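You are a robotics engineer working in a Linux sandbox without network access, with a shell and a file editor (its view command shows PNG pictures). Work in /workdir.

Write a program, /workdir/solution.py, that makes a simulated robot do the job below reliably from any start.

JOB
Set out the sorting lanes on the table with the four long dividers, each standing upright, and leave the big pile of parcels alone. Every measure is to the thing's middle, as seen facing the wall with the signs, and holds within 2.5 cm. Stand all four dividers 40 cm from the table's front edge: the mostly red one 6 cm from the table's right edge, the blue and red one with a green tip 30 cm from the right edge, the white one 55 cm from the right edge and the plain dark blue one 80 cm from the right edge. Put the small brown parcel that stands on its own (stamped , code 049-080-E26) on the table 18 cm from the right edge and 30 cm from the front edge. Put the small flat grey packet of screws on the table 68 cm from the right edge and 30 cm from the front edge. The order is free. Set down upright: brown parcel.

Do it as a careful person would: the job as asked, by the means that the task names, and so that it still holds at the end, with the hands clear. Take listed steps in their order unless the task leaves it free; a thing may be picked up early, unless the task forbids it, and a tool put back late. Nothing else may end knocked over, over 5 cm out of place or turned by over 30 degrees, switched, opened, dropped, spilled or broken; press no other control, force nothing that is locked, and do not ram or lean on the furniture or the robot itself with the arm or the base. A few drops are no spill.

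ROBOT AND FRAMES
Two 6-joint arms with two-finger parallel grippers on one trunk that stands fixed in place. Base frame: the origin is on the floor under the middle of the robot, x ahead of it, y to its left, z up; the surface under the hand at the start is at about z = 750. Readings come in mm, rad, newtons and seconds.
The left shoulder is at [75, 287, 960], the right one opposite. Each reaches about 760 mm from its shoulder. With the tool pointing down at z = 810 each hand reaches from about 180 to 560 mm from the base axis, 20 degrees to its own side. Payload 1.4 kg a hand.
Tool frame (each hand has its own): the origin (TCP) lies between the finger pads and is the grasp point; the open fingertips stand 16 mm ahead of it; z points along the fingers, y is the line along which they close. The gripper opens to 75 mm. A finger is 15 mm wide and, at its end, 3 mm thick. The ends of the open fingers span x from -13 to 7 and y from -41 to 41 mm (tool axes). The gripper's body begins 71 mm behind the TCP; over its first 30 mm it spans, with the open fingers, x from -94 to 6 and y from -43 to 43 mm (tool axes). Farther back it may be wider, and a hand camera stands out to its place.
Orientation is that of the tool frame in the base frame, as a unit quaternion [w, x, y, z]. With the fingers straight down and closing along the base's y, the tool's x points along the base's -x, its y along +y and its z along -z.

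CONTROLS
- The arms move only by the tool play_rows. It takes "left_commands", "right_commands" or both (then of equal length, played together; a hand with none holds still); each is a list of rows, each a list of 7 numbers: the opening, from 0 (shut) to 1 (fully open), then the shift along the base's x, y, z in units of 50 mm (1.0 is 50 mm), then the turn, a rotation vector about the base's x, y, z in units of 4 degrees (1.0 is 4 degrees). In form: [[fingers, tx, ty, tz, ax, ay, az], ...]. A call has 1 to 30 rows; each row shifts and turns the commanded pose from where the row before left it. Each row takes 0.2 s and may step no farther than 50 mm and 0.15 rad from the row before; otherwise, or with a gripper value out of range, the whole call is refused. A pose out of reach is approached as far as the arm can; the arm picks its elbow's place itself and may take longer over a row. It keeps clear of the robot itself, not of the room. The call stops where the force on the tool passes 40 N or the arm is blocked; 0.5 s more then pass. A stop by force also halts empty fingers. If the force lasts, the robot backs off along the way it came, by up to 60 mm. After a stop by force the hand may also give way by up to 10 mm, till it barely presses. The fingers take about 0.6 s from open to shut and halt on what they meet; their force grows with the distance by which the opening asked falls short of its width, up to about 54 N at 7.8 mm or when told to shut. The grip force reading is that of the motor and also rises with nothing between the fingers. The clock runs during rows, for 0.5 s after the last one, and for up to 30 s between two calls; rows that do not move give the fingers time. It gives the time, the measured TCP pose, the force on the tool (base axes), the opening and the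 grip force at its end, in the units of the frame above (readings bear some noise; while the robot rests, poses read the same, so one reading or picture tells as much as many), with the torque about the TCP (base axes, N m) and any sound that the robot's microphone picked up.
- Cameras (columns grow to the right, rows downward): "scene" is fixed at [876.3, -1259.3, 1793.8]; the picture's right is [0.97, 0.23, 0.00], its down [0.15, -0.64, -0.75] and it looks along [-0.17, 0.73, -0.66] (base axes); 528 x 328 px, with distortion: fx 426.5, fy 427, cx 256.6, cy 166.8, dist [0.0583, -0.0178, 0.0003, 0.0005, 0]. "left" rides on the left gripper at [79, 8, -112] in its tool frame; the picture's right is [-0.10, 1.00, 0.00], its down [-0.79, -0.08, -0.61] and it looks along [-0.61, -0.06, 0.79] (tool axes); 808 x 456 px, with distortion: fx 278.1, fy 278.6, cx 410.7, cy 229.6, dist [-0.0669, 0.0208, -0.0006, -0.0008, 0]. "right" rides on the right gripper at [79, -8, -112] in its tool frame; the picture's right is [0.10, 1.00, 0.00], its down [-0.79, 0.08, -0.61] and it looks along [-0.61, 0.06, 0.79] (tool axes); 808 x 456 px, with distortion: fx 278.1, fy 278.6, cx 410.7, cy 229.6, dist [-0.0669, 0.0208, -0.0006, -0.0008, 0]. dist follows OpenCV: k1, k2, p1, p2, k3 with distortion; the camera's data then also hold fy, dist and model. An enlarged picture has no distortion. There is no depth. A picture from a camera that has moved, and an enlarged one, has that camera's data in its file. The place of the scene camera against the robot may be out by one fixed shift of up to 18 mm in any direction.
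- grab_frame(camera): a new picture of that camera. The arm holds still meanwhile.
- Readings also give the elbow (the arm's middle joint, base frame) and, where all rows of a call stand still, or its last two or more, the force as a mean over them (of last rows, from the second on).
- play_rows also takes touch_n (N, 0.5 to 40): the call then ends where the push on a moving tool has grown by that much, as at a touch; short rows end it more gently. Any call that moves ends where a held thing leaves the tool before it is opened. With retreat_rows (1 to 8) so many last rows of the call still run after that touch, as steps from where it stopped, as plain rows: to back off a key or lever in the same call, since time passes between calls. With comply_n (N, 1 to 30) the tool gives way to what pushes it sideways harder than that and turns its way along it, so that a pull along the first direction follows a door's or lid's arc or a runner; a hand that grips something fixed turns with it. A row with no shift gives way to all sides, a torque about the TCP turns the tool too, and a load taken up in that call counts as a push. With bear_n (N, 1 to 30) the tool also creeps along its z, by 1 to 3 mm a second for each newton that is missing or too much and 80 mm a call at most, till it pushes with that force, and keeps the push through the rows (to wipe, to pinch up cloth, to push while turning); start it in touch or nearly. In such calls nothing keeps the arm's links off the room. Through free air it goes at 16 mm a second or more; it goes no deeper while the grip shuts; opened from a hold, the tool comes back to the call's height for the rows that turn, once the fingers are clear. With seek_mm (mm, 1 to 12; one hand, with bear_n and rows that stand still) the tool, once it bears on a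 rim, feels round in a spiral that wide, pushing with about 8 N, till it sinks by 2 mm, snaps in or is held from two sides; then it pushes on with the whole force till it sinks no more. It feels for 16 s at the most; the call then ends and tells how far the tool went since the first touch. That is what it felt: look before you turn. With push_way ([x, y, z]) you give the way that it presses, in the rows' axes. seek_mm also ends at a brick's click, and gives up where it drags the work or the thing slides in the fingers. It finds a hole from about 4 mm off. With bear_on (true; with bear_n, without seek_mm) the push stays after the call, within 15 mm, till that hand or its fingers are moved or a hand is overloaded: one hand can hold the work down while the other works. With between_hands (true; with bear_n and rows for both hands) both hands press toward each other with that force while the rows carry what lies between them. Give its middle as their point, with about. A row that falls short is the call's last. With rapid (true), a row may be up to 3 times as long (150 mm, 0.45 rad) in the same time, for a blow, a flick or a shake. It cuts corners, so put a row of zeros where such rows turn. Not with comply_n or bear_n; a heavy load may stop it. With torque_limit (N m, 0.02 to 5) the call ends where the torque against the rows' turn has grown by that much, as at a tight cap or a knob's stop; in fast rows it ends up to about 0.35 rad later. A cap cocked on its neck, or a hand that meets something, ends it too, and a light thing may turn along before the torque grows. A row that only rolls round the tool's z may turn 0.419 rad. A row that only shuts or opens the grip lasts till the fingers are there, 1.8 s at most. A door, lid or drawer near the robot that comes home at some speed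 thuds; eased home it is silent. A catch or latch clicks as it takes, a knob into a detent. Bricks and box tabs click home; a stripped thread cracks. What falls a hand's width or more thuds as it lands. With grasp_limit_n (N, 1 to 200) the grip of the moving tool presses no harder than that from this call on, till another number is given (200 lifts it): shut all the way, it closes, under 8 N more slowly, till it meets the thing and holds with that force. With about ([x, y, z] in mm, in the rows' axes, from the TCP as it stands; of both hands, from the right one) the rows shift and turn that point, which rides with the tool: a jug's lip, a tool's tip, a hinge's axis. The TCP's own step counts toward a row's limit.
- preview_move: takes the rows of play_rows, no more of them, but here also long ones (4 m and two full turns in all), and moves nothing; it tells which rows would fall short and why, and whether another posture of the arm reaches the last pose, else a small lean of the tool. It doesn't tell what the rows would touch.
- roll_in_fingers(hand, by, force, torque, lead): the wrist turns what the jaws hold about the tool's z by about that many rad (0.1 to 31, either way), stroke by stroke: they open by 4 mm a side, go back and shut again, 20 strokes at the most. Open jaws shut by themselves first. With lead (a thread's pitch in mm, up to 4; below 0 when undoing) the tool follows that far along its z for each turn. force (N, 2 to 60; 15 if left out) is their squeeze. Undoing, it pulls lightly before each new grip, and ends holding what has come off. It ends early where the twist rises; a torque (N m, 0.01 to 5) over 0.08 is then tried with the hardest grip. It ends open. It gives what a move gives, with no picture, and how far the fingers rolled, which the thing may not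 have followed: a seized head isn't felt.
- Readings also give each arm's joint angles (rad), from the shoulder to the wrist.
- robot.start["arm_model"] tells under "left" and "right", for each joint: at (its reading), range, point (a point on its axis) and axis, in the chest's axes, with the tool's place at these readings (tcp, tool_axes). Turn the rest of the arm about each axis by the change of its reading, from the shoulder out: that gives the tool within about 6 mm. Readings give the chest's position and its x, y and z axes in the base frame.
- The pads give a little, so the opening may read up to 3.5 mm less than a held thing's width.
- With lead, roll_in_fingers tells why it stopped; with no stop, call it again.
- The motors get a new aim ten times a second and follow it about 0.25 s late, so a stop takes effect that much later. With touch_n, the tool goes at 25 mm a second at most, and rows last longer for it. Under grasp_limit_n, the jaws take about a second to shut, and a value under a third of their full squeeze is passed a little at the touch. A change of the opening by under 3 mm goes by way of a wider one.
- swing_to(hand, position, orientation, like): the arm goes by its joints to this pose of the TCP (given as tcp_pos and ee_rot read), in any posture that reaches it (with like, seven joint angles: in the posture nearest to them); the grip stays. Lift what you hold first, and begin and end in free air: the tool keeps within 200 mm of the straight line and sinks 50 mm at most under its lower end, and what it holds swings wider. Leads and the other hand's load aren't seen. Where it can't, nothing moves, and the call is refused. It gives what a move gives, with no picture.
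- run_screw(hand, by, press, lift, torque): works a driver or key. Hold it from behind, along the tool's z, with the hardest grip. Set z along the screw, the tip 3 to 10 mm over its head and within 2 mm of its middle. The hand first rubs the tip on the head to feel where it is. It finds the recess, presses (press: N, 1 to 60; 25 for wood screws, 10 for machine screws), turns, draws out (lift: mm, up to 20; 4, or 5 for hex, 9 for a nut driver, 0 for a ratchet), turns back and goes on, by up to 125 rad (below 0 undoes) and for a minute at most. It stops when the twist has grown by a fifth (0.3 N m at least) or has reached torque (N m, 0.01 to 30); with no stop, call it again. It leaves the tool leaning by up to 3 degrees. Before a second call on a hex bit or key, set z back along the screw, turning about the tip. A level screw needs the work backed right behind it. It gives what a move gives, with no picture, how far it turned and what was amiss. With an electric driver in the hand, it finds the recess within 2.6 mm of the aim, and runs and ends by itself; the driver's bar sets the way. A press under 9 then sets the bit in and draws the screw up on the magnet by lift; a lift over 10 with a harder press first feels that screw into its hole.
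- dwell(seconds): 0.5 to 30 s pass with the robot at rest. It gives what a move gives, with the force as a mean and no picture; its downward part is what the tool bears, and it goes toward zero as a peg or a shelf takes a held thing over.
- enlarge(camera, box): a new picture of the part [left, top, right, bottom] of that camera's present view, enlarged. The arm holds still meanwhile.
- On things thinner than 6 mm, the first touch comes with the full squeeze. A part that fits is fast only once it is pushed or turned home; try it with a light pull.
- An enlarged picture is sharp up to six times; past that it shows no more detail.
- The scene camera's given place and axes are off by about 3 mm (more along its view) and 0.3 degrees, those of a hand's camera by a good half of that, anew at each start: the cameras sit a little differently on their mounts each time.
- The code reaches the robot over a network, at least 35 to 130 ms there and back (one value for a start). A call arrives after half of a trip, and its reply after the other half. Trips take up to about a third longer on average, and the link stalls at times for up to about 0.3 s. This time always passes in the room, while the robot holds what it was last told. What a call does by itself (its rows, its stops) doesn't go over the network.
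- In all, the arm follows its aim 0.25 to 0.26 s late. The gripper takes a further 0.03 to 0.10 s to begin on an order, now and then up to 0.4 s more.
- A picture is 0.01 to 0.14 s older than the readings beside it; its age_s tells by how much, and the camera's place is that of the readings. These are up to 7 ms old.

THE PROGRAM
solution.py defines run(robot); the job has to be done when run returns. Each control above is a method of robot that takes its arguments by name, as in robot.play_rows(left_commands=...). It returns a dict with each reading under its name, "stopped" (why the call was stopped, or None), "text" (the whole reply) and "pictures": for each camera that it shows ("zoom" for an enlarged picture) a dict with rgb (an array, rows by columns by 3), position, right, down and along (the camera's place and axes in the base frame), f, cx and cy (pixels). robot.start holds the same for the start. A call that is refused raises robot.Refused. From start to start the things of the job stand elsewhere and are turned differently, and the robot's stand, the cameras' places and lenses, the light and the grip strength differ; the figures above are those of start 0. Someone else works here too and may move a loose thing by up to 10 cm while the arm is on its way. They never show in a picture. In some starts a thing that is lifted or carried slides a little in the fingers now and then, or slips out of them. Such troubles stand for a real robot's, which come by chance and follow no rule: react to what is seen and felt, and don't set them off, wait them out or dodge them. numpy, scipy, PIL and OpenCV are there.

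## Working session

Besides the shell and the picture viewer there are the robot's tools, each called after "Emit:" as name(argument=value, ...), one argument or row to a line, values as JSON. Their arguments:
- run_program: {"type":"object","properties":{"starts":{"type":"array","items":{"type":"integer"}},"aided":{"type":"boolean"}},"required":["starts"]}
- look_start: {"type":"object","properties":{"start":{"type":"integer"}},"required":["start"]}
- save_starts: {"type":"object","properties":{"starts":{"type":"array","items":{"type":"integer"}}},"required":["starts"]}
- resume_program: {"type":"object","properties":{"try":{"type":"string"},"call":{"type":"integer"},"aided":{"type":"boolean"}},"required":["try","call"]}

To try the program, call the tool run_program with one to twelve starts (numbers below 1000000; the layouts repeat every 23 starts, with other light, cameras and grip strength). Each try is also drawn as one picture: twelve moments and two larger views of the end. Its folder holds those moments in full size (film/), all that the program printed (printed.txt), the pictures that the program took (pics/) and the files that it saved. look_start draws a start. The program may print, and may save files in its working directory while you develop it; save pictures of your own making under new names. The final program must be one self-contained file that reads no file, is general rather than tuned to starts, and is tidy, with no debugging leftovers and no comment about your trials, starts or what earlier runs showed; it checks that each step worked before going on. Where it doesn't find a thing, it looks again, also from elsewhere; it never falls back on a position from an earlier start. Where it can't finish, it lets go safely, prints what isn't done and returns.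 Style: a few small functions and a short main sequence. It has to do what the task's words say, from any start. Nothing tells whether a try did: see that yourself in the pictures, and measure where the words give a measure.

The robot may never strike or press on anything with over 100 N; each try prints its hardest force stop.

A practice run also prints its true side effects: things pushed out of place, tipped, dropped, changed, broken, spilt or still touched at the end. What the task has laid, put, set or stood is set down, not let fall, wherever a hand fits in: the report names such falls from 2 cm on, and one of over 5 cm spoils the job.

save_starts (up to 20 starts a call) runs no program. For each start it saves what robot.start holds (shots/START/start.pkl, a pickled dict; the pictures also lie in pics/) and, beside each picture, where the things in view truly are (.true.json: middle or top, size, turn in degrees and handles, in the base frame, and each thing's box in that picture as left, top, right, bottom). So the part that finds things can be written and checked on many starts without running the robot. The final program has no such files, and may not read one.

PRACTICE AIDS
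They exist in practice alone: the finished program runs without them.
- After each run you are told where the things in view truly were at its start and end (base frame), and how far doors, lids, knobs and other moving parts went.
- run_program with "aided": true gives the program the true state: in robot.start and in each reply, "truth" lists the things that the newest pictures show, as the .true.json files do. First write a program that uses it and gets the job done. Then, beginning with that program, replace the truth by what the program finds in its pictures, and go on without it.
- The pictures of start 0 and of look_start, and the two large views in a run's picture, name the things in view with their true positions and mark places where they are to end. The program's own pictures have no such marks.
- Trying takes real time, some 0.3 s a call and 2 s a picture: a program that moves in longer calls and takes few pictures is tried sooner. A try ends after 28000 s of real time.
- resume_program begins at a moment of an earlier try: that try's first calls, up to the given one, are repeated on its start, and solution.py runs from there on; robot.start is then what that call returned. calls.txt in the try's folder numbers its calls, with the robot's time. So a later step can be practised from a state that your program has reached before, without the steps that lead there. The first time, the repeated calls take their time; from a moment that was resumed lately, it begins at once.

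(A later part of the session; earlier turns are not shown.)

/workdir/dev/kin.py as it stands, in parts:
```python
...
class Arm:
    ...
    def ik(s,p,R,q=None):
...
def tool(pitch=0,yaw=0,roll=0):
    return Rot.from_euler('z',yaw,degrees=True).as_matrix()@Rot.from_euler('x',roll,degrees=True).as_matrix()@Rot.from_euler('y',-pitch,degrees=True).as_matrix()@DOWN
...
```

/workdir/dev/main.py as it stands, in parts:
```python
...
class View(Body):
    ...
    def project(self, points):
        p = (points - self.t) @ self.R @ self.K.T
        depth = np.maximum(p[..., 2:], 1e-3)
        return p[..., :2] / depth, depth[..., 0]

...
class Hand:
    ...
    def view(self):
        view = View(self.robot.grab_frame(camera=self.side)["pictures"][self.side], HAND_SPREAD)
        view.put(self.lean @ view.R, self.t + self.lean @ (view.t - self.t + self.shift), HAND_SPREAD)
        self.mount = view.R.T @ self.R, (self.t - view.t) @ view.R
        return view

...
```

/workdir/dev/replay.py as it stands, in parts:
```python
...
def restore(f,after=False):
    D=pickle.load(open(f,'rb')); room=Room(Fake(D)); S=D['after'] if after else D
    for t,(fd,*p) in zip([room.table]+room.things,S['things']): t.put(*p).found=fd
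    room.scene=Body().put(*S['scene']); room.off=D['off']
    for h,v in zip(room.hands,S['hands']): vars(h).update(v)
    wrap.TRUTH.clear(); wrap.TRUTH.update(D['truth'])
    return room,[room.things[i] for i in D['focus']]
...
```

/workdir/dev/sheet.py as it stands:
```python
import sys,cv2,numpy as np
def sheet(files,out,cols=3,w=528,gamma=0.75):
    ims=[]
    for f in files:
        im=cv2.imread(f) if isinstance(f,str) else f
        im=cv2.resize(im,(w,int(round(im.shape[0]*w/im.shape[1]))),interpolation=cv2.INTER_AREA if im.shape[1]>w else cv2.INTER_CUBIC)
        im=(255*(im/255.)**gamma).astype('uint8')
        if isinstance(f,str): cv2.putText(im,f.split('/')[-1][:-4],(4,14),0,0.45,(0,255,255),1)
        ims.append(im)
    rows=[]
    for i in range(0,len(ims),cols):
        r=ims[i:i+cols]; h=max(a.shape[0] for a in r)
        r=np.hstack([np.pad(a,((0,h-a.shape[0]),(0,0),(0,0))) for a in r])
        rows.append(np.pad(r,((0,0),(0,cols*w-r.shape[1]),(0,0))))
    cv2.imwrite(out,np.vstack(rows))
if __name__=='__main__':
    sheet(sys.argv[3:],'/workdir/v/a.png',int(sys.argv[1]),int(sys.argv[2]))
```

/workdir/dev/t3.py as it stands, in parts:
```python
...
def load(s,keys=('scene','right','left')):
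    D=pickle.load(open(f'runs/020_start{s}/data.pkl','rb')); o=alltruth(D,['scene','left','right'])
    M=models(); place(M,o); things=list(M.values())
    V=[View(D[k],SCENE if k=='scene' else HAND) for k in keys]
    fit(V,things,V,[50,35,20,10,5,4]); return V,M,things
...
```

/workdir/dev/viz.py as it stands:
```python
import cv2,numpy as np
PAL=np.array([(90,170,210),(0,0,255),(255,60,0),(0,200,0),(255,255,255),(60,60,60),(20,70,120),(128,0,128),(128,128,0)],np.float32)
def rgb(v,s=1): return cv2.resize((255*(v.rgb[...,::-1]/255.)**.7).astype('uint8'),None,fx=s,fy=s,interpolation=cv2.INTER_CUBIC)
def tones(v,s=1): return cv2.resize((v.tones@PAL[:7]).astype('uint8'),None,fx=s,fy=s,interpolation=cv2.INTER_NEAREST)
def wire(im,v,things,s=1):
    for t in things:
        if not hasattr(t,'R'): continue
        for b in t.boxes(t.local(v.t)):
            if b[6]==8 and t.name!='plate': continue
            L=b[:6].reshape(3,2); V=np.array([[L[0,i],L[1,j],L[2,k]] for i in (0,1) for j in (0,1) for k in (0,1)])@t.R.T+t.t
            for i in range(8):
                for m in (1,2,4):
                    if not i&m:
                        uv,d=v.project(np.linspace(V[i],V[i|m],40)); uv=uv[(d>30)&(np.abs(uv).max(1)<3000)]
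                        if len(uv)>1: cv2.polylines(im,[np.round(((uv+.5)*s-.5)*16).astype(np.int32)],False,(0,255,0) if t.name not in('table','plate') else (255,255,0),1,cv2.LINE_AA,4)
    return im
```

Emit:
run_program(
  starts=[4,12,19,21],
  aided=true,
)

```text
start 4: the program ran to its end; ended at 208 s after 180 calls; force stops 1, the hardest at 40 N; side effects: divider was dropped, not set down; picture: runs/030_start4/film.png
truly, at the start (base frame, mm): divider middle [686.0, -418.0, 786.0], turned -90.0 degrees; sorting table top [795.0, -50.0, 750.0], turned -90.0 degrees; parcel middle [350.0, -260.0, 790.0], turned 0.0 degrees; green-tipped divider middle [628.0, -70.0, 786.0], turned -90.0 degrees; divider middle [652.0, 84.0, 786.0], turned -90.0 degrees; screw packet middle [432.0, 194.0, 758.0], turned 75.0 degrees; divider middle [291.0, 164.0, 801.0], turned -90.0 degrees
truly, at the end (base frame, mm): divider middle [686.0, -418.0, 786.0], turned -90.0 degrees; sorting table top [795.0, -50.0, 750.0], turned -90.0 degrees; parcel middle [350.0, -260.0, 790.0], turned 0.0 degrees; green-tipped divider middle [628.0, -70.0, 786.0], turned -90.0 degrees; divider middle [672.0, 36.0, 786.0], turned -87.0 degrees; screw packet middle [432.0, 194.0, 758.0], turned 75.0 degrees; divider middle [567.0, 121.0, 771.0], turned 89.0 degrees

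start 12: the program ran to its end; ended at 167 s after 131 calls; force stops 0; side effects: none; picture: runs/030_start12/film.png
truly, at the start (base frame, mm): divider middle [433.0, -239.0, 759.0], turned 0.0 degrees; sorting table top [845.0, 50.0, 750.0], turned -90.0 degrees; parcel middle [400.0, -159.0, 790.0], turned -1.0 degrees; green-tipped divider middle [545.0, -11.0, 786.0], turned -90.0 degrees; divider middle [554.0, 211.0, 786.0], turned -90.0 degrees; screw packet middle [493.0, 342.0, 758.0], turned -27.0 degrees; divider middle [701.0, 506.0, 786.0], turned -90.0 degrees
truly, at the end (base frame, mm): divider middle [622.0, -273.0, 771.0], turned -92.0 degrees; sorting table top [845.0, 50.0, 750.0], turned -90.0 degrees; parcel middle [407.0, -139.0, 790.0], turned -7.0 degrees; green-tipped divider middle [545.0, -11.0, 786.0], turned -90.0 degrees; divider middle [554.0, 211.0, 786.0], turned -90.0 degrees; screw packet middle [493.0, 342.0, 758.0], turned -27.0 degrees; divider middle [701.0, 506.0, 786.0], turned -90.0 degrees

start 19: the program ran to its end; ended at 167 s after 178 calls; force stops 0; side effects: none; picture: runs/030_start19/film.png
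truly, at the start (base frame, mm): divider middle [656.0, -307.0, 786.0], turned -92.0 degrees; sorting table top [795.0, 0.0, 750.0], turned -90.0 degrees; parcel middle [350.0, -210.0, 790.0], turned 0.0 degrees; green-tipped divider middle [595.0, 7.0, 786.0], turned -90.0 degrees; divider middle [443.0, 117.0, 761.0], turned -180.0 degrees; screw packet middle [385.0, 269.0, 758.0], turned -69.0 degrees; divider middle [606.0, 422.0, 786.0], turned -90.0 degrees
truly, at the end (base frame, mm): divider middle [656.0, -307.0, 786.0], turned -92.0 degrees; sorting table top [795.0, 0.0, 750.0], turned -90.0 degrees; parcel middle [350.0, -210.0, 790.0], turned 0.0 degrees; green-tipped divider middle [595.0, 7.0, 786.0], turned -90.0 degrees; divider middle [443.0, 117.0, 761.0], turned -180.0 degrees; screw packet middle [385.0, 269.0, 758.0], turned -69.0 degrees; divider middle [606.0, 422.0, 786.0], turned -90.0 degrees

start 21: the program ran to its end; ended at 155 s after 177 calls; force stops 0; side effects: none; picture: runs/030_start21/film.png
truly, at the start (base frame, mm): divider middle [695.0, -366.0, 786.0], turned -90.0 degrees; sorting table top [795.0, 0.0, 750.0], turned -90.0 degrees; parcel middle [350.0, -210.0, 790.0], turned 0.0 degrees; green-tipped divider middle [541.0, -38.0, 786.0], turned -90.0 degrees; divider middle [598.0, 191.0, 771.0], turned -63.0 degrees; screw packet middle [528.0, 289.0, 758.0], turned -171.0 degrees; divider middle [476.0, 484.0, 786.0], turned -90.0 degrees
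truly, at the end (base frame, mm): divider middle [695.0, -366.0, 786.0], turned -90.0 degrees; parcel middle [350.0, -210.0, 790.0], turned 0.0 degrees; green-tipped divider middle [541.0, -38.0, 786.0], turned -90.0 degrees; divider middle [598.0, 191.0, 771.0], turned -63.0 degrees; screw packet middle [528.0, 289.0, 758.0], turned -171.0 degrees; divider middle [476.0, 484.0, 786.0], turned -90.0 degrees
```

```bash
cd /workdir; for s in 21 12; do echo == $s; sed -n '8,$p' runs/030_start$s/log.txt | cut -c1-140 | head -$([ $s = 21 ] && echo 22 || echo 75); done
```

```text
== 21
top [-0.09, 1.0, -0.01] lane [563.  91. 771.]
LAY_OUT white divider goal [563.  43. 769.]
  look#17 white [591. 197. 770.] 5.2 sh0.91 LYING e[-1.  3. -1.] ey-21.8 tilt90 | l [548.9 198.  900.9] y4.3 w75.0
  look#24 white [591. 197. 770.] 5.2 sh0.91 LYING e[-1.  3. -1.] ey-21.8 tilt90 | l [543.1 198.8 890.7] y4.0 w75.0
  look#31 white [591. 197. 770.] 5.2 sh0.91 LYING e[-1.  3. -1.] ey-21.8 tilt90 | l [545.5 197.3 879.8] y3.9 w75.0
  look#38 white [591. 197. 770.] 5.2 sh0.91 LYING e[-1.  3. -1.] ey-21.8 tilt90 | l [547.2 196.1 880.3] y4.4 w75.0
  look#45 white [591. 197. 770.] 5.2 sh0.91 LYING e[-1.  3. -1.] ey-21.8 tilt90 | l [549.8 194.9 879.5] y4.5 w75.0
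  look#52 white [591. 197. 770.] 5.2 sh0.91 LYING e[-1.  3. -1.] ey-21.8 tilt90 | l [550.7 194.1 879. ] y4.4 w75.0
  look#59 white [591. 197. 770.] 5.2 sh0.91 LYING e[-1.  3. -1.] ey-21.8 tilt90 | l [552.3 193.6 879.1] y4.8 w75.0
look#65 gre[  28. -173.] red[-125.  -85.] blu[  94. -194.] whi[ -27. -154.]LYING par[ 121. -120.] pac[ -57. -119.]
NOW white [590. 197. 769.] 5.3 sh0.89 LYING e[-1.  3. -2.] ey-21.7 tilt90
LAY_OUT white divider goal [563.  43. 769.]
  look#73 white [588. 197. 770.] 5.1 sh0.90 LYING e[-4.  3. -1.] ey-21.9 tilt90 | l [560.  195.  902.9] y5.1 w75.0
  look#80 white [588. 197. 770.] 5.1 sh0.91 LYING e[-4.  3. -1.] ey-21.9 tilt90 | l [559.9 194.2 896.6] y5.5 w75.0
  look#87 white [588. 197. 770.] 5.1 sh0.91 LYING e[-4.  3. -1.] ey-21.9 tilt90 | l [557.1 194.  888.8] y5.1 w75.0
  look#94 white [588. 197. 770.] 5.1 sh0.91 LYING e[-4.  3. -1.] ey-21.9 tilt90 | l [553.8 193.8 882.7] y4.7 w75.0
  look#101 white [588. 197. 770.] 5.1 sh0.91 LYING e[-4.  3. -1.] ey-21.9 tilt90 | l [557.6 192.1 887.6] y5.0 w75.0
  look#108 white [588. 197. 770.] 5.1 sh0.91 LYING e[-4.  3. -1.] ey-21.9 tilt90 | l [557.6 192.1 887.5] y5.0 w75.0
  look#115 white [588. 197. 770.] 5.1 sh0.91 LYING e[-4.  3. -1.] ey-21.9 tilt90 | l [557.5 191.7 887.5] y5.0 w75.0
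look#121 gre[  28. -173.] red[-125.  -85.] blu[  94. -194.] whi[ -25. -165.]LYING par[ 122. -120.] pac[248. -12.]
   BAD white [588. 208. 760.] 2.9 sh0.77 LYING e[ -4.  14. -11.] ey-24.1 tilt90
   BAD packe [214. 185. 758.] -80.7 sh0.64 e[-308. -107.   -0.] ey-89.7 tilt0
== 12
top [-0.03, -1.0, 0.01] lane [ 620. -311.  771.]
LAY_OUT red divider goal [ 620. -398.  757.]
  look#15 red d [ 431. -239.  757.] -2.0 sh0.69 LYING e[ 1. -1. -2.] ey88.0 tilt90 | r [ 306.9 -249.1  893. ] y-1.8 w75.2
    move#16 [ 306. -248.  838.] err [ 1. -0.  1.]  F [ 1. -2.  4.] w75.2
  look#19 red d [ 431. -239.  757.] -2.1 sh0.71 LYING e[ 1. -1. -2.] ey87.9 tilt90 | r [ 306.9 -247.   838.2] y-1.5 w75.2
    move#20 [ 306. -247.  838.] err [-1.  0. -1.]  F [ 0. -1.  1.] w75.2
    move#21 [ 306. -247.  838.] err [-1. -0. -1.]  F [2. 0. 1.] w75.2
    move#22 [ 306. -247.  838.] err [-1. -0. -1.]  F [-2. -1. -0.] w75.2
    move#23 [ 306. -247.  838.] err [ 1. -0. -0.]  F [-4.  0.  0.] w75.2
    move#24 [ 306. -247.  778.] err [4. 1. 4.] T F [ 0. -2.  2.] w75.2
    move#25 [ 306. -247.  778.] err [-1.  0. -1.]  F [ 0. -0.  2.] w75.2
  look#28 red d [ 431. -239.  758.] -2.1 sh0.77 LYING e[ 1. -1. -1.] ey87.9 tilt90 | r [ 304.4 -247.   777.9] y-1.5 w75.2
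    move#29 [ 307. -236.  778.] err [-2. -2. -3.]  F [-4.  1.  0.] w75.2
    move#30 [ 307. -236.  778.] err [-2. -0. -2.]  F [-2.  0. -0.] w75.2
    move#31 [ 307. -226.  769.] err [2. 1. 3.]  F [-4. -3.  1.] w75.2
      STOP 32 touch
    move#32 [ 309. -226.  752.] err [-1.  0. 13.] T F [-1. -1.  1.] w75.2
    jaws 0 -> r [ 308.6 -225.7  765.3] y-2.2 w70.8
  look#36 red d [ 432. -232.  757.] -3.0 sh0.79 LYING e[ 1. -0. -3.] ey87.0 tilt90 | r [ 308.4 -224.9  765.2] y-2.0 w70.8
    move#37 [ 437. -232.  796.] err [-3.  0.  2.]  F [-6. -0.  0.] w70.8
    move#38 [ 437. -232.  796.] err [1. 1. 0.]  F [-3. -0.  0.] w70.8
    move#39 [ 502. -235.  796.] err [ 1. -0. -1.]  F [-7. -1.  0.] w70.8
    move#40 [ 502. -235.  793.] err [-1.  0.  0.]  F [-7. -0.  1.] w70.8
    move#41 [ 496. -311.  793.] err [ 2.  0. -3.]  F [-2. -0. -0.] w70.8
    move#42 [ 496. -311.  793.] err [-1.  0. -5.]  F [ 8. -0. -1.] w70.8
    move#43 [ 496. -311.  793.] err [-2.  0. -0.]  F [ 4. -1. -1.] w70.8
    move#44 [ 496. -311.  782.] err [ 2. -0.  8.]  F [ 3. -0.  0.] w70.8
    move#45 [ 496. -311.  782.] err [0. 0. 2.]  F [4. 0. 1.] w70.8
    move#47 [ 496. -311.  875.] err [ -1.   1. -13.]  F [-2. -0. -2.] w74.8
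look#53 gre[  74. -149.] red[  1. -88.]LYING blu[ -83. -166.] whi[  67. -121.] par[ 115. -141.] pac[  26. -121.]
NOW red d [ 619. -310.  768.] 0.6 sh0.68 LYING e[ 1. -1. -3.] ey0.6 tilt90
ROLL_UP red divider goal [ 620. -398.  768.]
  look#61 red d [ 619. -309.  769.] 0.5 sh0.77 LYING e[ 1.  0. -2.] ey0.5 tilt90 | r [ 572.1 -356.5  894.5] y0.6 w35.6
    move#62 [ 574. -359.  842.] err [1. 2. 5.]  F [ 6. -4.  0.] w35.6
    move#63 [ 574. -359.  842.] err [-2.  1. -5.]  F [-4.  2.  0.] w35.6
    move#64 [ 574. -359.  842.] err [ 0. -0. -1.]  F [-8.  5. -0.] w35.6
  look#67 red d [ 619. -309.  769.] 0.4 sh0.71 LYING e[ 1. -0. -2.] ey0.4 tilt90 | r [ 573.4 -358.7  842. ] y0.8 w35.6
    move#68 [ 574. -359.  842.] err [-1.  0. -6.]  F [-6.  4. -0.] w35.6
    move#69 [ 574. -359.  842.] err [-1.  2. -2.]  F [ 4. -2. -2.] w35.6
    move#70 [ 574. -359.  842.] err [ 1. -0. -1.]  F [-0.  0. -1.] w35.6
    move#71 [ 574. -359.  842.] err [-0. -0.  5.]  F [ 6. -3. -0.] w35.6
    move#72 [ 574. -359.  782.] err [ 4. -3. 12.] T F [-2.  1.  1.] w35.6
    move#73 [ 574. -359.  782.] err [-2. -1. -4.]  F [-10.   5.   2.] w35.6
    move#74 [ 574. -359.  782.] err [-0.  0. -1.]  F [-7.  3.  1.] w35.6
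  look#77 red d [ 620. -310.  769.] 0.5 sh0.58 LYING e[ 2. -1. -2.] ey0.5 tilt90 | r [ 572.4 -360.5  780. ] y0.2 w35.6
    move#78 [ 574. -332.  782.] err [-1.  2. -5.]  F [ 5. -3. -1.] w35.6
    move#79 [ 574. -332.  782.] err [-2.  2. -4.]  F [13. -7. -3.] w35.6
    move#80 [ 574. -332.  782.] err [-0. -1. -1.]  F [ 8. -3. -4.] w35.6
    move#81 [ 574. -318.  798.] err [ 0. -2. -4.]  F [11. -5. -3.] w35.6
    move#82 [ 574. -305.  812.] err [2. 2. 3.]  F [ 0. -0. -1.] w35.6
    move#83 [ 574. -288.  822.] err [ 1. -1.  3.]  F [ 6. -2. -0.] w35.6
    move#84 [ 574. -269.  827.] err [-1.  0. -4.]  F [ 2. -0.  0.] w35.6
    move#85 [ 573. -250.  827.] err [-1. -0. -1.]  F [ 3.  0. -1.] w35.6
    move#86 [ 573. -230.  822.] err [ 6.  0. 14.]  F [-2.  0.  0.] w35.6
    move#87 [ 579. -230.  875.] err [ -1.   0. -10.]  F [-1.  0. -2.] w35.6
look#93 gre[  75. -148.] red[   1. -105.]LYING blu[ -83. -166.] whi[  67. -121.] par[ 116. -140.] pac[  26. -121.]
NOW red d [ 619. -293.  768.] -1.3 sh0.69 LYING e[ 2. -1. -3.] ey86.7 tilt90
ROLL_UP red divider goal [ 620. -398.  768.]
  look#100 red d [ 619. -293.  769.] -1.3 sh0.78 LYING e[ 2. -1. -2.] ey86.7 tilt90 | r [ 574.5 -339.5  892. ] y-1.9 w35.6
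    move#101 [ 577. -341.  842.] err [ 3. -2. 17.]  F [ 4. -2.  1.] w35.6
    move#102 [ 577. -341.  842.] err [ 0.  1. -2.]  F [-12.   5.   0.] w35.6
  look#105 red d [ 619. -292.  769.] -1.4 sh0.72 LYING e[ 2. -0. -2.] ey86.6 tilt90 | r [ 577.8 -339.8  840.1] y-1.4 w35.6
    move#106 [ 577. -341.  842.] err [ 1.  1. -1.]  F [-14.   7.   2.] w35.6
    move#107 [ 577. -341.  842.] err [ 0. -0. -1.]  F [-5.  3.  1.] w35.6
    move#108 [ 577. -341.  842.] err [ 0.  1. -3.]  F [-7.  3.  0.] w35.6
    move#109 [ 577. -341.  842.] err [-1.  1. -3.]  F [-10.   4.   0.] w35.6
    move#110 [ 577. -341.  782.] err [ 2. -1. 11.] T F [-2.  0.  2.] w35.6
    move#111 [ 577. -341.  782.] err [-1.  1.  0.]  F [ 0. -1.  2.] w35.6
  look#114 red d [ 619. -293.  769.] -1.3 sh0.60 LYING e[ 2. -1. -2.] ey86.7 tilt90 | r [ 575.7 -340.1  781.5] y-1.3 w35.6
    move#115 [ 578. -314.  782.] err [-0. -3. -7.]  F [-10.   3.   2.] w35.6
    move#116 [ 578. -314.  782.] err [-1.  2. -6.]  F [ 5. -2. -3.] w35.6
    move#117 [ 578. -314.  782.] err [-4.  3. -6.]  F [-0. -0. -2.] w35.6
    move#118 [ 578. -314.  782.] err [-1.  1. -1.]  F [ 1.  0. -1.] w35.6
    move#119 [ 579. -300.  798.] err [ 4. -4.  1.]  F [ 9. -3. -2.] w35.6
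    move#120 [ 579. -287.  812.] err [-0.  1.  3.]  F [ 5. -1. -2.] w35.6
```

```bash
cd /workdir && for s in 19 4; do echo == $s; sed -n '8,$p' runs/030_start$s/log.txt | cut -c1-135 | grep -v "^    move.*w7[45]" | head -$([ $s = 19 ] && echo 6 || echo 42); done; python3 - <<'E'
import pickle,cv2,sys
sys.path.insert(0,'dev')
from sheet import sheet
ims=[]
for n in ('028','036','077'):
    D=pickle.load(open(f'runs/030_start12/looks/{n}.pkl','rb'))
    ims.append(D['pics']['right']['rgb'][100:400,200:620,::-1].copy())
    ims.append(D['pics']['scene']['rgb'][60:300,20:356,::-1].copy())
sheet([ims[i] for i in (0,2,4,1,3,5)],'v/a.png',3,500)
E
```

```text
== 19
top [0.13, -0.99, 0.02] lane [ 571. -457.  771.]
LAY_OUT white divider goal [571.  33. 759.]
  look#18 white [448. 107. 759.] 7.5 sh0.94 LYING e[ 3. -1. -2.] ey-82.5 tilt90 | r [366.8  54.7 904.5] y6.1 w74.9
  look#25 white [448. 107. 759.] 7.5 sh0.94 LYING e[ 3. -1. -2.] ey-82.5 tilt90 | r [371.   68.5 892.5] y6.3 w74.9
  look#32 white [449. 108. 759.] 7.5 sh0.94 LYING e[ 4. -1. -2.] ey-82.5 tilt90 | r [373.1  74.5 889.1] y6.6 w74.9
  look#39 white [449. 108. 760.] 7.5 sh0.94 LYING e[ 4. -1. -1.] ey-82.5 tilt90 | r [375.   81.4 885.7] y6.6 w74.9
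== 4
top [-0.68, -0.7, 0.22] lane [571. 419. 771.]
LAY_OUT blue divider goal [571. 237. 799.]
  look#15 blue  [293. 160. 799.] -41.6 sh0.92 LYING e[ 3. -1. -2.] ey-41.6 tilt77 | l [294.7 175.6 892.5] y-48.1 w75.0
  look#19 blue  [294. 160. 799.] -41.5 sh0.93 LYING e[ 3. -1. -2.] ey-41.5 tilt77 | l [301.1 176.5 871.1] y-48.0 w75.0
  look#25 blue  [293. 159. 800.] -41.4 sh0.94 LYING e[ 3. -2. -1.] ey-41.4 tilt77 | l [296.9 176.8 807.8] y-47.1 w75.0
    jaws 0 -> l [284.4 156.3 790.1] y-43.6 w71.1
  look#33 blue  [286. 156. 797.] -36.8 sh0.95 LYING e[ 3. -1. -1.] ey-36.8 tilt75 | l [285.7 155.9 792.8] y-43.4 w71.1
    move#34 [428.  49. 849.] err [-1.  3. -1.]  F [-8.  5. -1.] w70.9
    move#35 [428.  49. 849.] err [ 1.  0. -0.]  F [ 0.  1. -1.] w70.9
    move#36 [493.   1. 849.] err [-44.  27.  -1.]  F [-16.  10.   3.] w70.5
    move#37 [493.   1. 849.] err [-42.  25.  -2.]  F [-15.  11.  13.] w70.3
      STOP 38 stopped in row 7 (left hand): the force on the tool passed its limit at 40 N (the readings are from after the stop); the 
    move#38 [493.   1. 849.] err [-44.  20.   1.]  F [-1.  2.  1.] w71.1
    move#39 [493.   2. 862.] err [-45.  10. -28.]  F [-1. -2. -1.] w71.6
    move#40 [493.   2. 862.] err [-35.   3. -20.]  F [ 1. -4.  1.] w71.6
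      STOP 41 stopped in row 6 (left hand): the arm was blocked; the commanded pose is now the measured one
look#49 gre[ -59. -190.] red[-117.  -83.] blu[219.  95.]LYING whi[-102.  -52.] par[ 121. -121.] pac[ 37. -77.]
   BAD blue  [352. 142. 759.] -2.1 sh0.80 LYING e[10.  1. -3.] ey17.9 tilt96
NOW blue  [352. 142. 759.] -2.1 sh0.80 LYING e[10.  1. -3.] ey17.9 tilt96
LAY_OUT blue divider goal [571. 237. 759.]
  look#55 blue  [348. 142. 759.] -2.2 sh0.82 LYING e[ 6.  1. -3.] ey17.8 tilt96 | l [345.2 149.6 896.3] y-3.0 w75.0
  look#62 blue  [351. 142. 759.] -2.3 sh0.86 LYING e[ 9.  1. -3.] ey17.7 tilt96 | l [343.7 156.4 831.3] y-2.1 w75.0
  look#69 blue  [291. 144. 758.] -2.1 sh0.90 LYING e[-52.   2.  -4.] ey17.9 tilt96 | l [346.1 152.7 773. ] y-2.3 w75.0
  look#75 blue  [346. 142. 759.] -2.2 sh0.83 LYING e[ 4.  0. -3.] ey17.8 tilt96 | l [284.6 157.3 876.1] y-2.5 w75.0
  look#80 blue  [350. 142. 759.] -2.2 sh0.83 LYING e[ 8.  1. -3.] ey17.8 tilt96 | l [342.5 153.  875.7] y-2.8 w75.0
  look#85 blue  [347. 142. 759.] -2.3 sh0.86 LYING e[ 5.  1. -3.] ey17.7 tilt96 | l [345.5 153.9 833.6] y-2.6 w75.0
  look#93 blue  [276. 144. 757.] -2.1 sh0.90 LYING e[-67.   3.  -5.] ey17.9 tilt96 | l [340.2 154.5 771.8] y-2.1 w75.0
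  look#99 blue  [345. 142. 759.] -2.1 sh0.83 LYING e[ 3.  1. -3.] ey17.9 tilt96 | l [270.2 156.9 878.2] y-2.6 w75.0
  look#104 blue  [353. 142. 759.] -2.2 sh0.83 LYING e[10.  1. -3.] ey17.8 tilt96 | l [340.8 154.1 874.4] y-2.9 w75.0
look#110 gre[ -59. -190.] red[-117.  -83.] blu[220.  95.]LYING whi[-102.  -51.] par[ 121. -121.] pac[ 37. -77.]
   BAD blue  [351. 142. 759.] -2.1 sh0.79 LYING e[ 9.  0. -3.] ey17.9 tilt96
NOW blue  [351. 142. 759.] -2.1 sh0.79 LYING e[ 9.  0. -3.] ey17.9 tilt96
LAY_OUT blue divider goal [571. 237. 759.]
  look#116 blue  [349. 142. 759.] -2.2 sh0.82 LYING e[ 7.  1. -3.] ey17.8 tilt96 | l [343.8 150.4 895.7] y-2.7 w75.0
  look#121 blue  [346. 142. 759.] -2.2 sh0.86 LYING e[ 4.  1. -3.] ey17.8 tilt96 | l [345.3 153.7 833.6] y-2.6 w75.0
  look#130 blue  [276. 144. 757.] -2.2 sh0.90 LYING e[-67.   3.  -5.] ey17.8 tilt96 | l [340.7 151.8 772.2] y-2.4 w75.0
  look#137 blue  [346. 141. 759.] -2.1 sh0.83 LYING e[ 3.  0. -3.] ey17.9 tilt96 | l [268.2 157.8 875.8] y-2.1 w75.0
  look#141 blue  [352. 142. 759.] -2.3 sh0.83 LYING e[10.  1. -3.] ey17.7 tilt96 | l [342.1 154.2 878. ] y-2.6 w75.0
  look#146 blue  [348. 142. 759.] -2.3 sh0.86 LYING e[ 5.  1. -3.] ey17.7 tilt96 | l [348.2 154.4 834.3] y-2.7 w75.0
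  look#155 blue  [343. 142. 759.] -2.3 sh0.90 LYING e[ 1.  0. -3.] ey17.7 tilt96 | l [343.5 152.2 773.2] y-2.3 w75.0
      STOP 159 touch
    jaws 0 -> l [337.  131.8 768.4] y-1.5 w69.9
```

View /workdir/v/a.png

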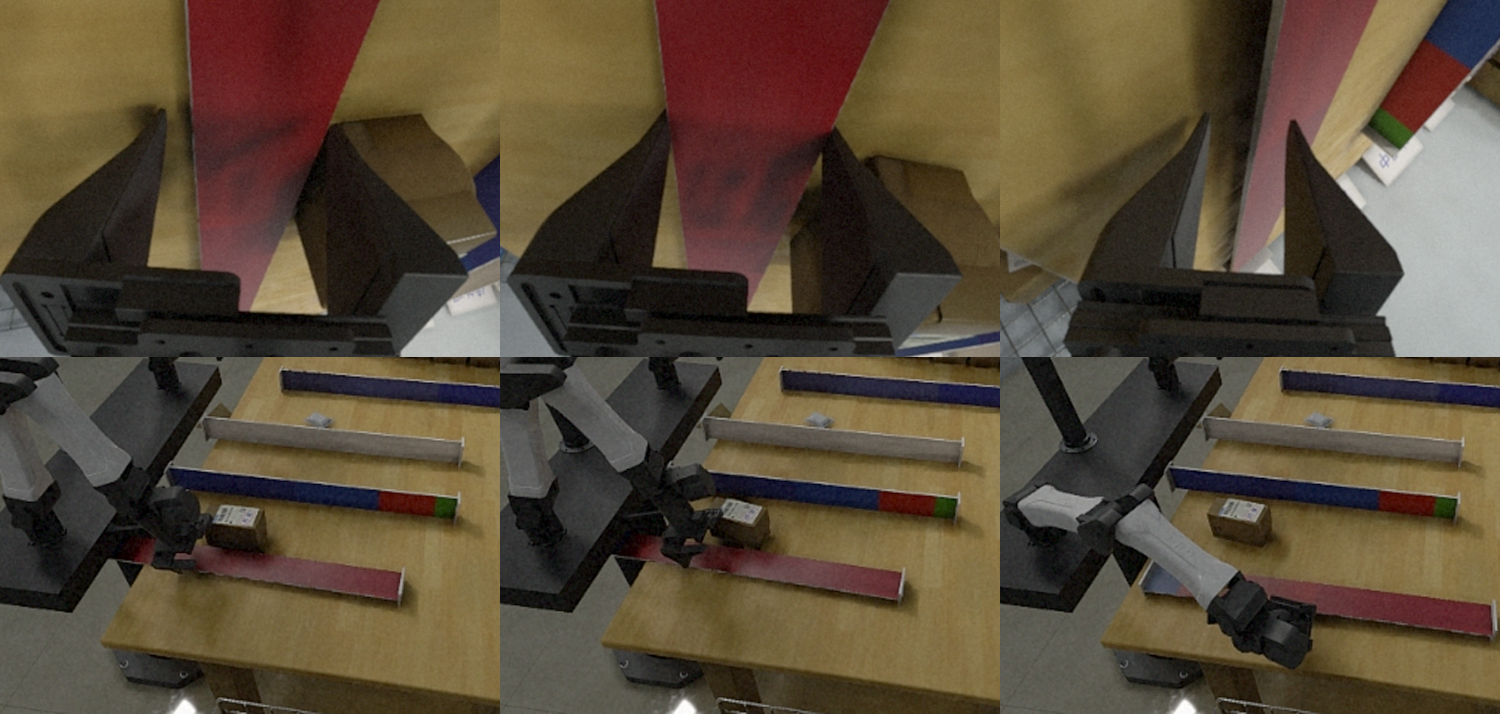

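```bash
cd /workdir && cat dev/kin.py | head -60; python3 - <<'E'
import pickle,numpy as np
np.set_printoptions(precision=1,suppress=True)
s=pickle.load(open('shots/0/start.pkl','rb'))
m=s['arm_model']['left']
print({k:(v if k!='joints' else None) for k,v in m.items()})
for j in m['joints']: print(j)
E
```

```text
import numpy as np, pickle
from scipy.spatial.transform import Rotation as Rot
J=[0,1,3,4,5,6]
class Arm:
    def __init__(s,start,side):
        m=start['arm_model'][side]
        s.at=np.array(m['at'])[J]; s.ax=np.array(m['axis'])[J]; s.ax/=np.linalg.norm(s.ax,axis=1)[:,None]
        s.pt=np.array(m['point'])[J]+start['chest position']; s.rng=np.array(m['range'])[J]
        s.tcp=np.array(m['tcp'])+start['chest position']; s.R0=np.array(m['tool_axes']).T
    def fk(s,q):
        R=np.eye(3);t=np.zeros(3);A=[];P=[]
        for a,p,d in zip(s.ax,s.pt,q-s.at):
            A.append(R@a);P.append(R@p+t)
            Ri=Rot.from_rotvec(a*d).as_matrix()
            t=t+R@(p-Ri@p);R=R@Ri
        return R@s.tcp+t,R@s.R0,np.array(A),np.array(P)
    def ik(s,p,R,q=None):
        q=s.at.copy() if q is None else q.copy()
        for i in range(60):
            pp,RR,A,P=s.fk(q)
            e=np.r_[(p-pp)/200,Rot.from_matrix(R@RR.T).as_rotvec()]
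            if np.linalg.norm(e)<1e-3: break
            Jm=np.vstack([np.cross(A,pp-P).T/200,A.T])
            dq=np.linalg.solve(Jm.T@Jm+1e-3*np.eye(6),Jm.T@e)
            q=np.clip(q+dq*min(1,0.4/np.abs(dq).max()),s.rng[:,0],s.rng[:,1])
        return q,np.linalg.norm(e)
DOWN=np.diag([-1.,1,-1])
def tool(pitch=0,yaw=0,roll=0):
    return Rot.from_euler('z',yaw,degrees=True).as_matrix()@Rot.from_euler('x',roll,degrees=True).as_matrix()@Rot.from_euler('y',-pitch,degrees=True).as_matrix()@DOWN
if __name__=='__main__':
    st=pickle.load(open('shots/0/start.pkl','rb'))
    a=Arm(st,'right')
    np.set_printoptions(precision=2,suppress=True,linewidth=150)
    print(a.fk(np.array([0,0,1.57,1.57,1.57,0]))[3])
    for pitch in (-20,0,15,30,45,60):
        print('pitch',pitch, tool(pitch)[:,2])
        for y in (-560,-500,-300,-100,0,100,200):
            ok=[x for x in range(100,850,10) if a.ik(np.array([x,y,800.]),tool(pitch))[1]<5e-3]
            print('  y',y,(ok[0],ok[-1]) if ok else None)
{'at': [0.72344, 0.20193, 0.0, 1.51687, 1.4186, 1.57638, 0.72187], 'range': [[-2.58309, 3.01942], [-1.53589, 2.05949], [0.0, 0.0], [0.03491, 3.05433], [-1.53589, 1.53589], [0.03491, 3.10669], [-2.05949, 2.05949]], 'point': [[60.0, 300.0, -40.9], [75.0, 286.7, 0.0], [75.0, 286.7, 0.0], [114.7, 251.7, 258.6], [302.9, 85.4, 281.8], [332.8, 59.1, 208.0], [303.4, 85.3, 172.5]], 'axis': [[0.0, 0.0, -1.0], [0.662, 0.7495, 0.0], [0.0, 0.0, 0.0], [0.662, 0.7495, 0.0], [0.662, 0.7495, 0.0], [0.7495, -0.662, 0.0041], [-0.0068, -0.0015, 1.0]], 'slides': [False, False, False, False, False, False, False], 'tcp': [260.3, 85.5, 41.2], 'tool_axes': [[-1.0, 0.0017, -0.0068], [0.0017, 1.0, 0.0015], [0.0068, 0.0015, -1.0]]}Traceback (most recent call last):
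  File "<stdin>", line 6, in <module>
KeyError: 'joints'
```

```bash
cd /workdir && cat > dev/t12.py <<'E'
import sys; sys.path.insert(0,'/workdir/dev')
from kin import *
from scipy.optimize import least_squares
a=Arm(pickle.load(open('shots/0/start.pkl','rb')),'left'); rng=np.random.default_rng(0); D=[]
while len(D)<120:
    y,z=rng.uniform(-60,520),rng.uniform(765,900); R=tool(rng.uniform(0,30),rng.uniform(-10,10) if rng.random()<.7 else rng.uniform(-90,90),rng.choice([0,0,0,15,-15,45,-45]))
    q,e=a.ik(np.array([350,y,z]),R)
    if e>5e-3: continue
    for x in range(355,800,5):
        q,e=a.ik(np.array([x,y,z]),R,q)
        if e>5e-3: break
    D.append((np.array([x-5,y,z]),R,q))
T=np.array([d[0] for d in D]); Z=np.array([d[1][:,2] for d in D]); X=np.array([d[1][:,0] for d in D])
f=lambda p: np.linalg.norm(T-p[0]*Z-[p[1],p[2],p[3]],axis=1)-p[4]
r=least_squares(f,[200,60,300,960,530],loss='soft_l1',f_scale=3); print(r.x.round(),np.percentile(f(r.x),[0,5,25,50,75,95,100]).round())
print(np.median([d[2] for d in D],0).round(2))
E
python3 dev/t12.py
cat > dev/t13.py <<'E'
import sys,pickle,glob; sys.path.insert(0,'/workdir/dev')
from replay import *
FINGER=[(-8,7,4,17),(-22,7,12,-20),(-45,7,24,-58),(-45,7,24,-72)]
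ims=[]
for f,side in (('runs/030_start12/looks/028.pkl',0),('runs/030_start12/looks/077.pkl',0),('runs/028_start3/looks/'+sorted(__import__('os').listdir('runs/028_start3/looks'))[-2],1),('runs/030_start4/looks/069.pkl',1)):
    room,_=restore(f,True); h=room.hands[side]; v=h.view(); im=rgb(v); w=h.width/2
    pieces=[[(x,s*y,z) for *xs,out,z in FINGER for x in xs for y in (w,w+out)] for s in (-1,1)]+[[(x,y,z) for x in (-94,6) for y in (-50,50) for z in (-66,-140)]]
    for p in pieces:
        uv,d=v.project(np.array(p)@h.R.T+h.t); print(d.min().round(),end=' ')
        cv2.polylines(im,[cv2.convexHull(np.clip(uv,-5000,5000).astype(np.int32))],True,(0,255,0),1)
    ims.append(im[150:,150:680])
sheet(ims,'v/a.png',2,640,1)
E
python3 dev/t13.py
```

```text
[260.  44. 301. 959. 511.] [-28.  -9.  -4.   0.   3.  24.  44.]
[0.03 1.33 0.34 1.22 1.6  0.12]
72.0 79.0 20.0 74.0 77.0 20.0 77.0 75.0 21.0 79.0 73.0 20.0 
```

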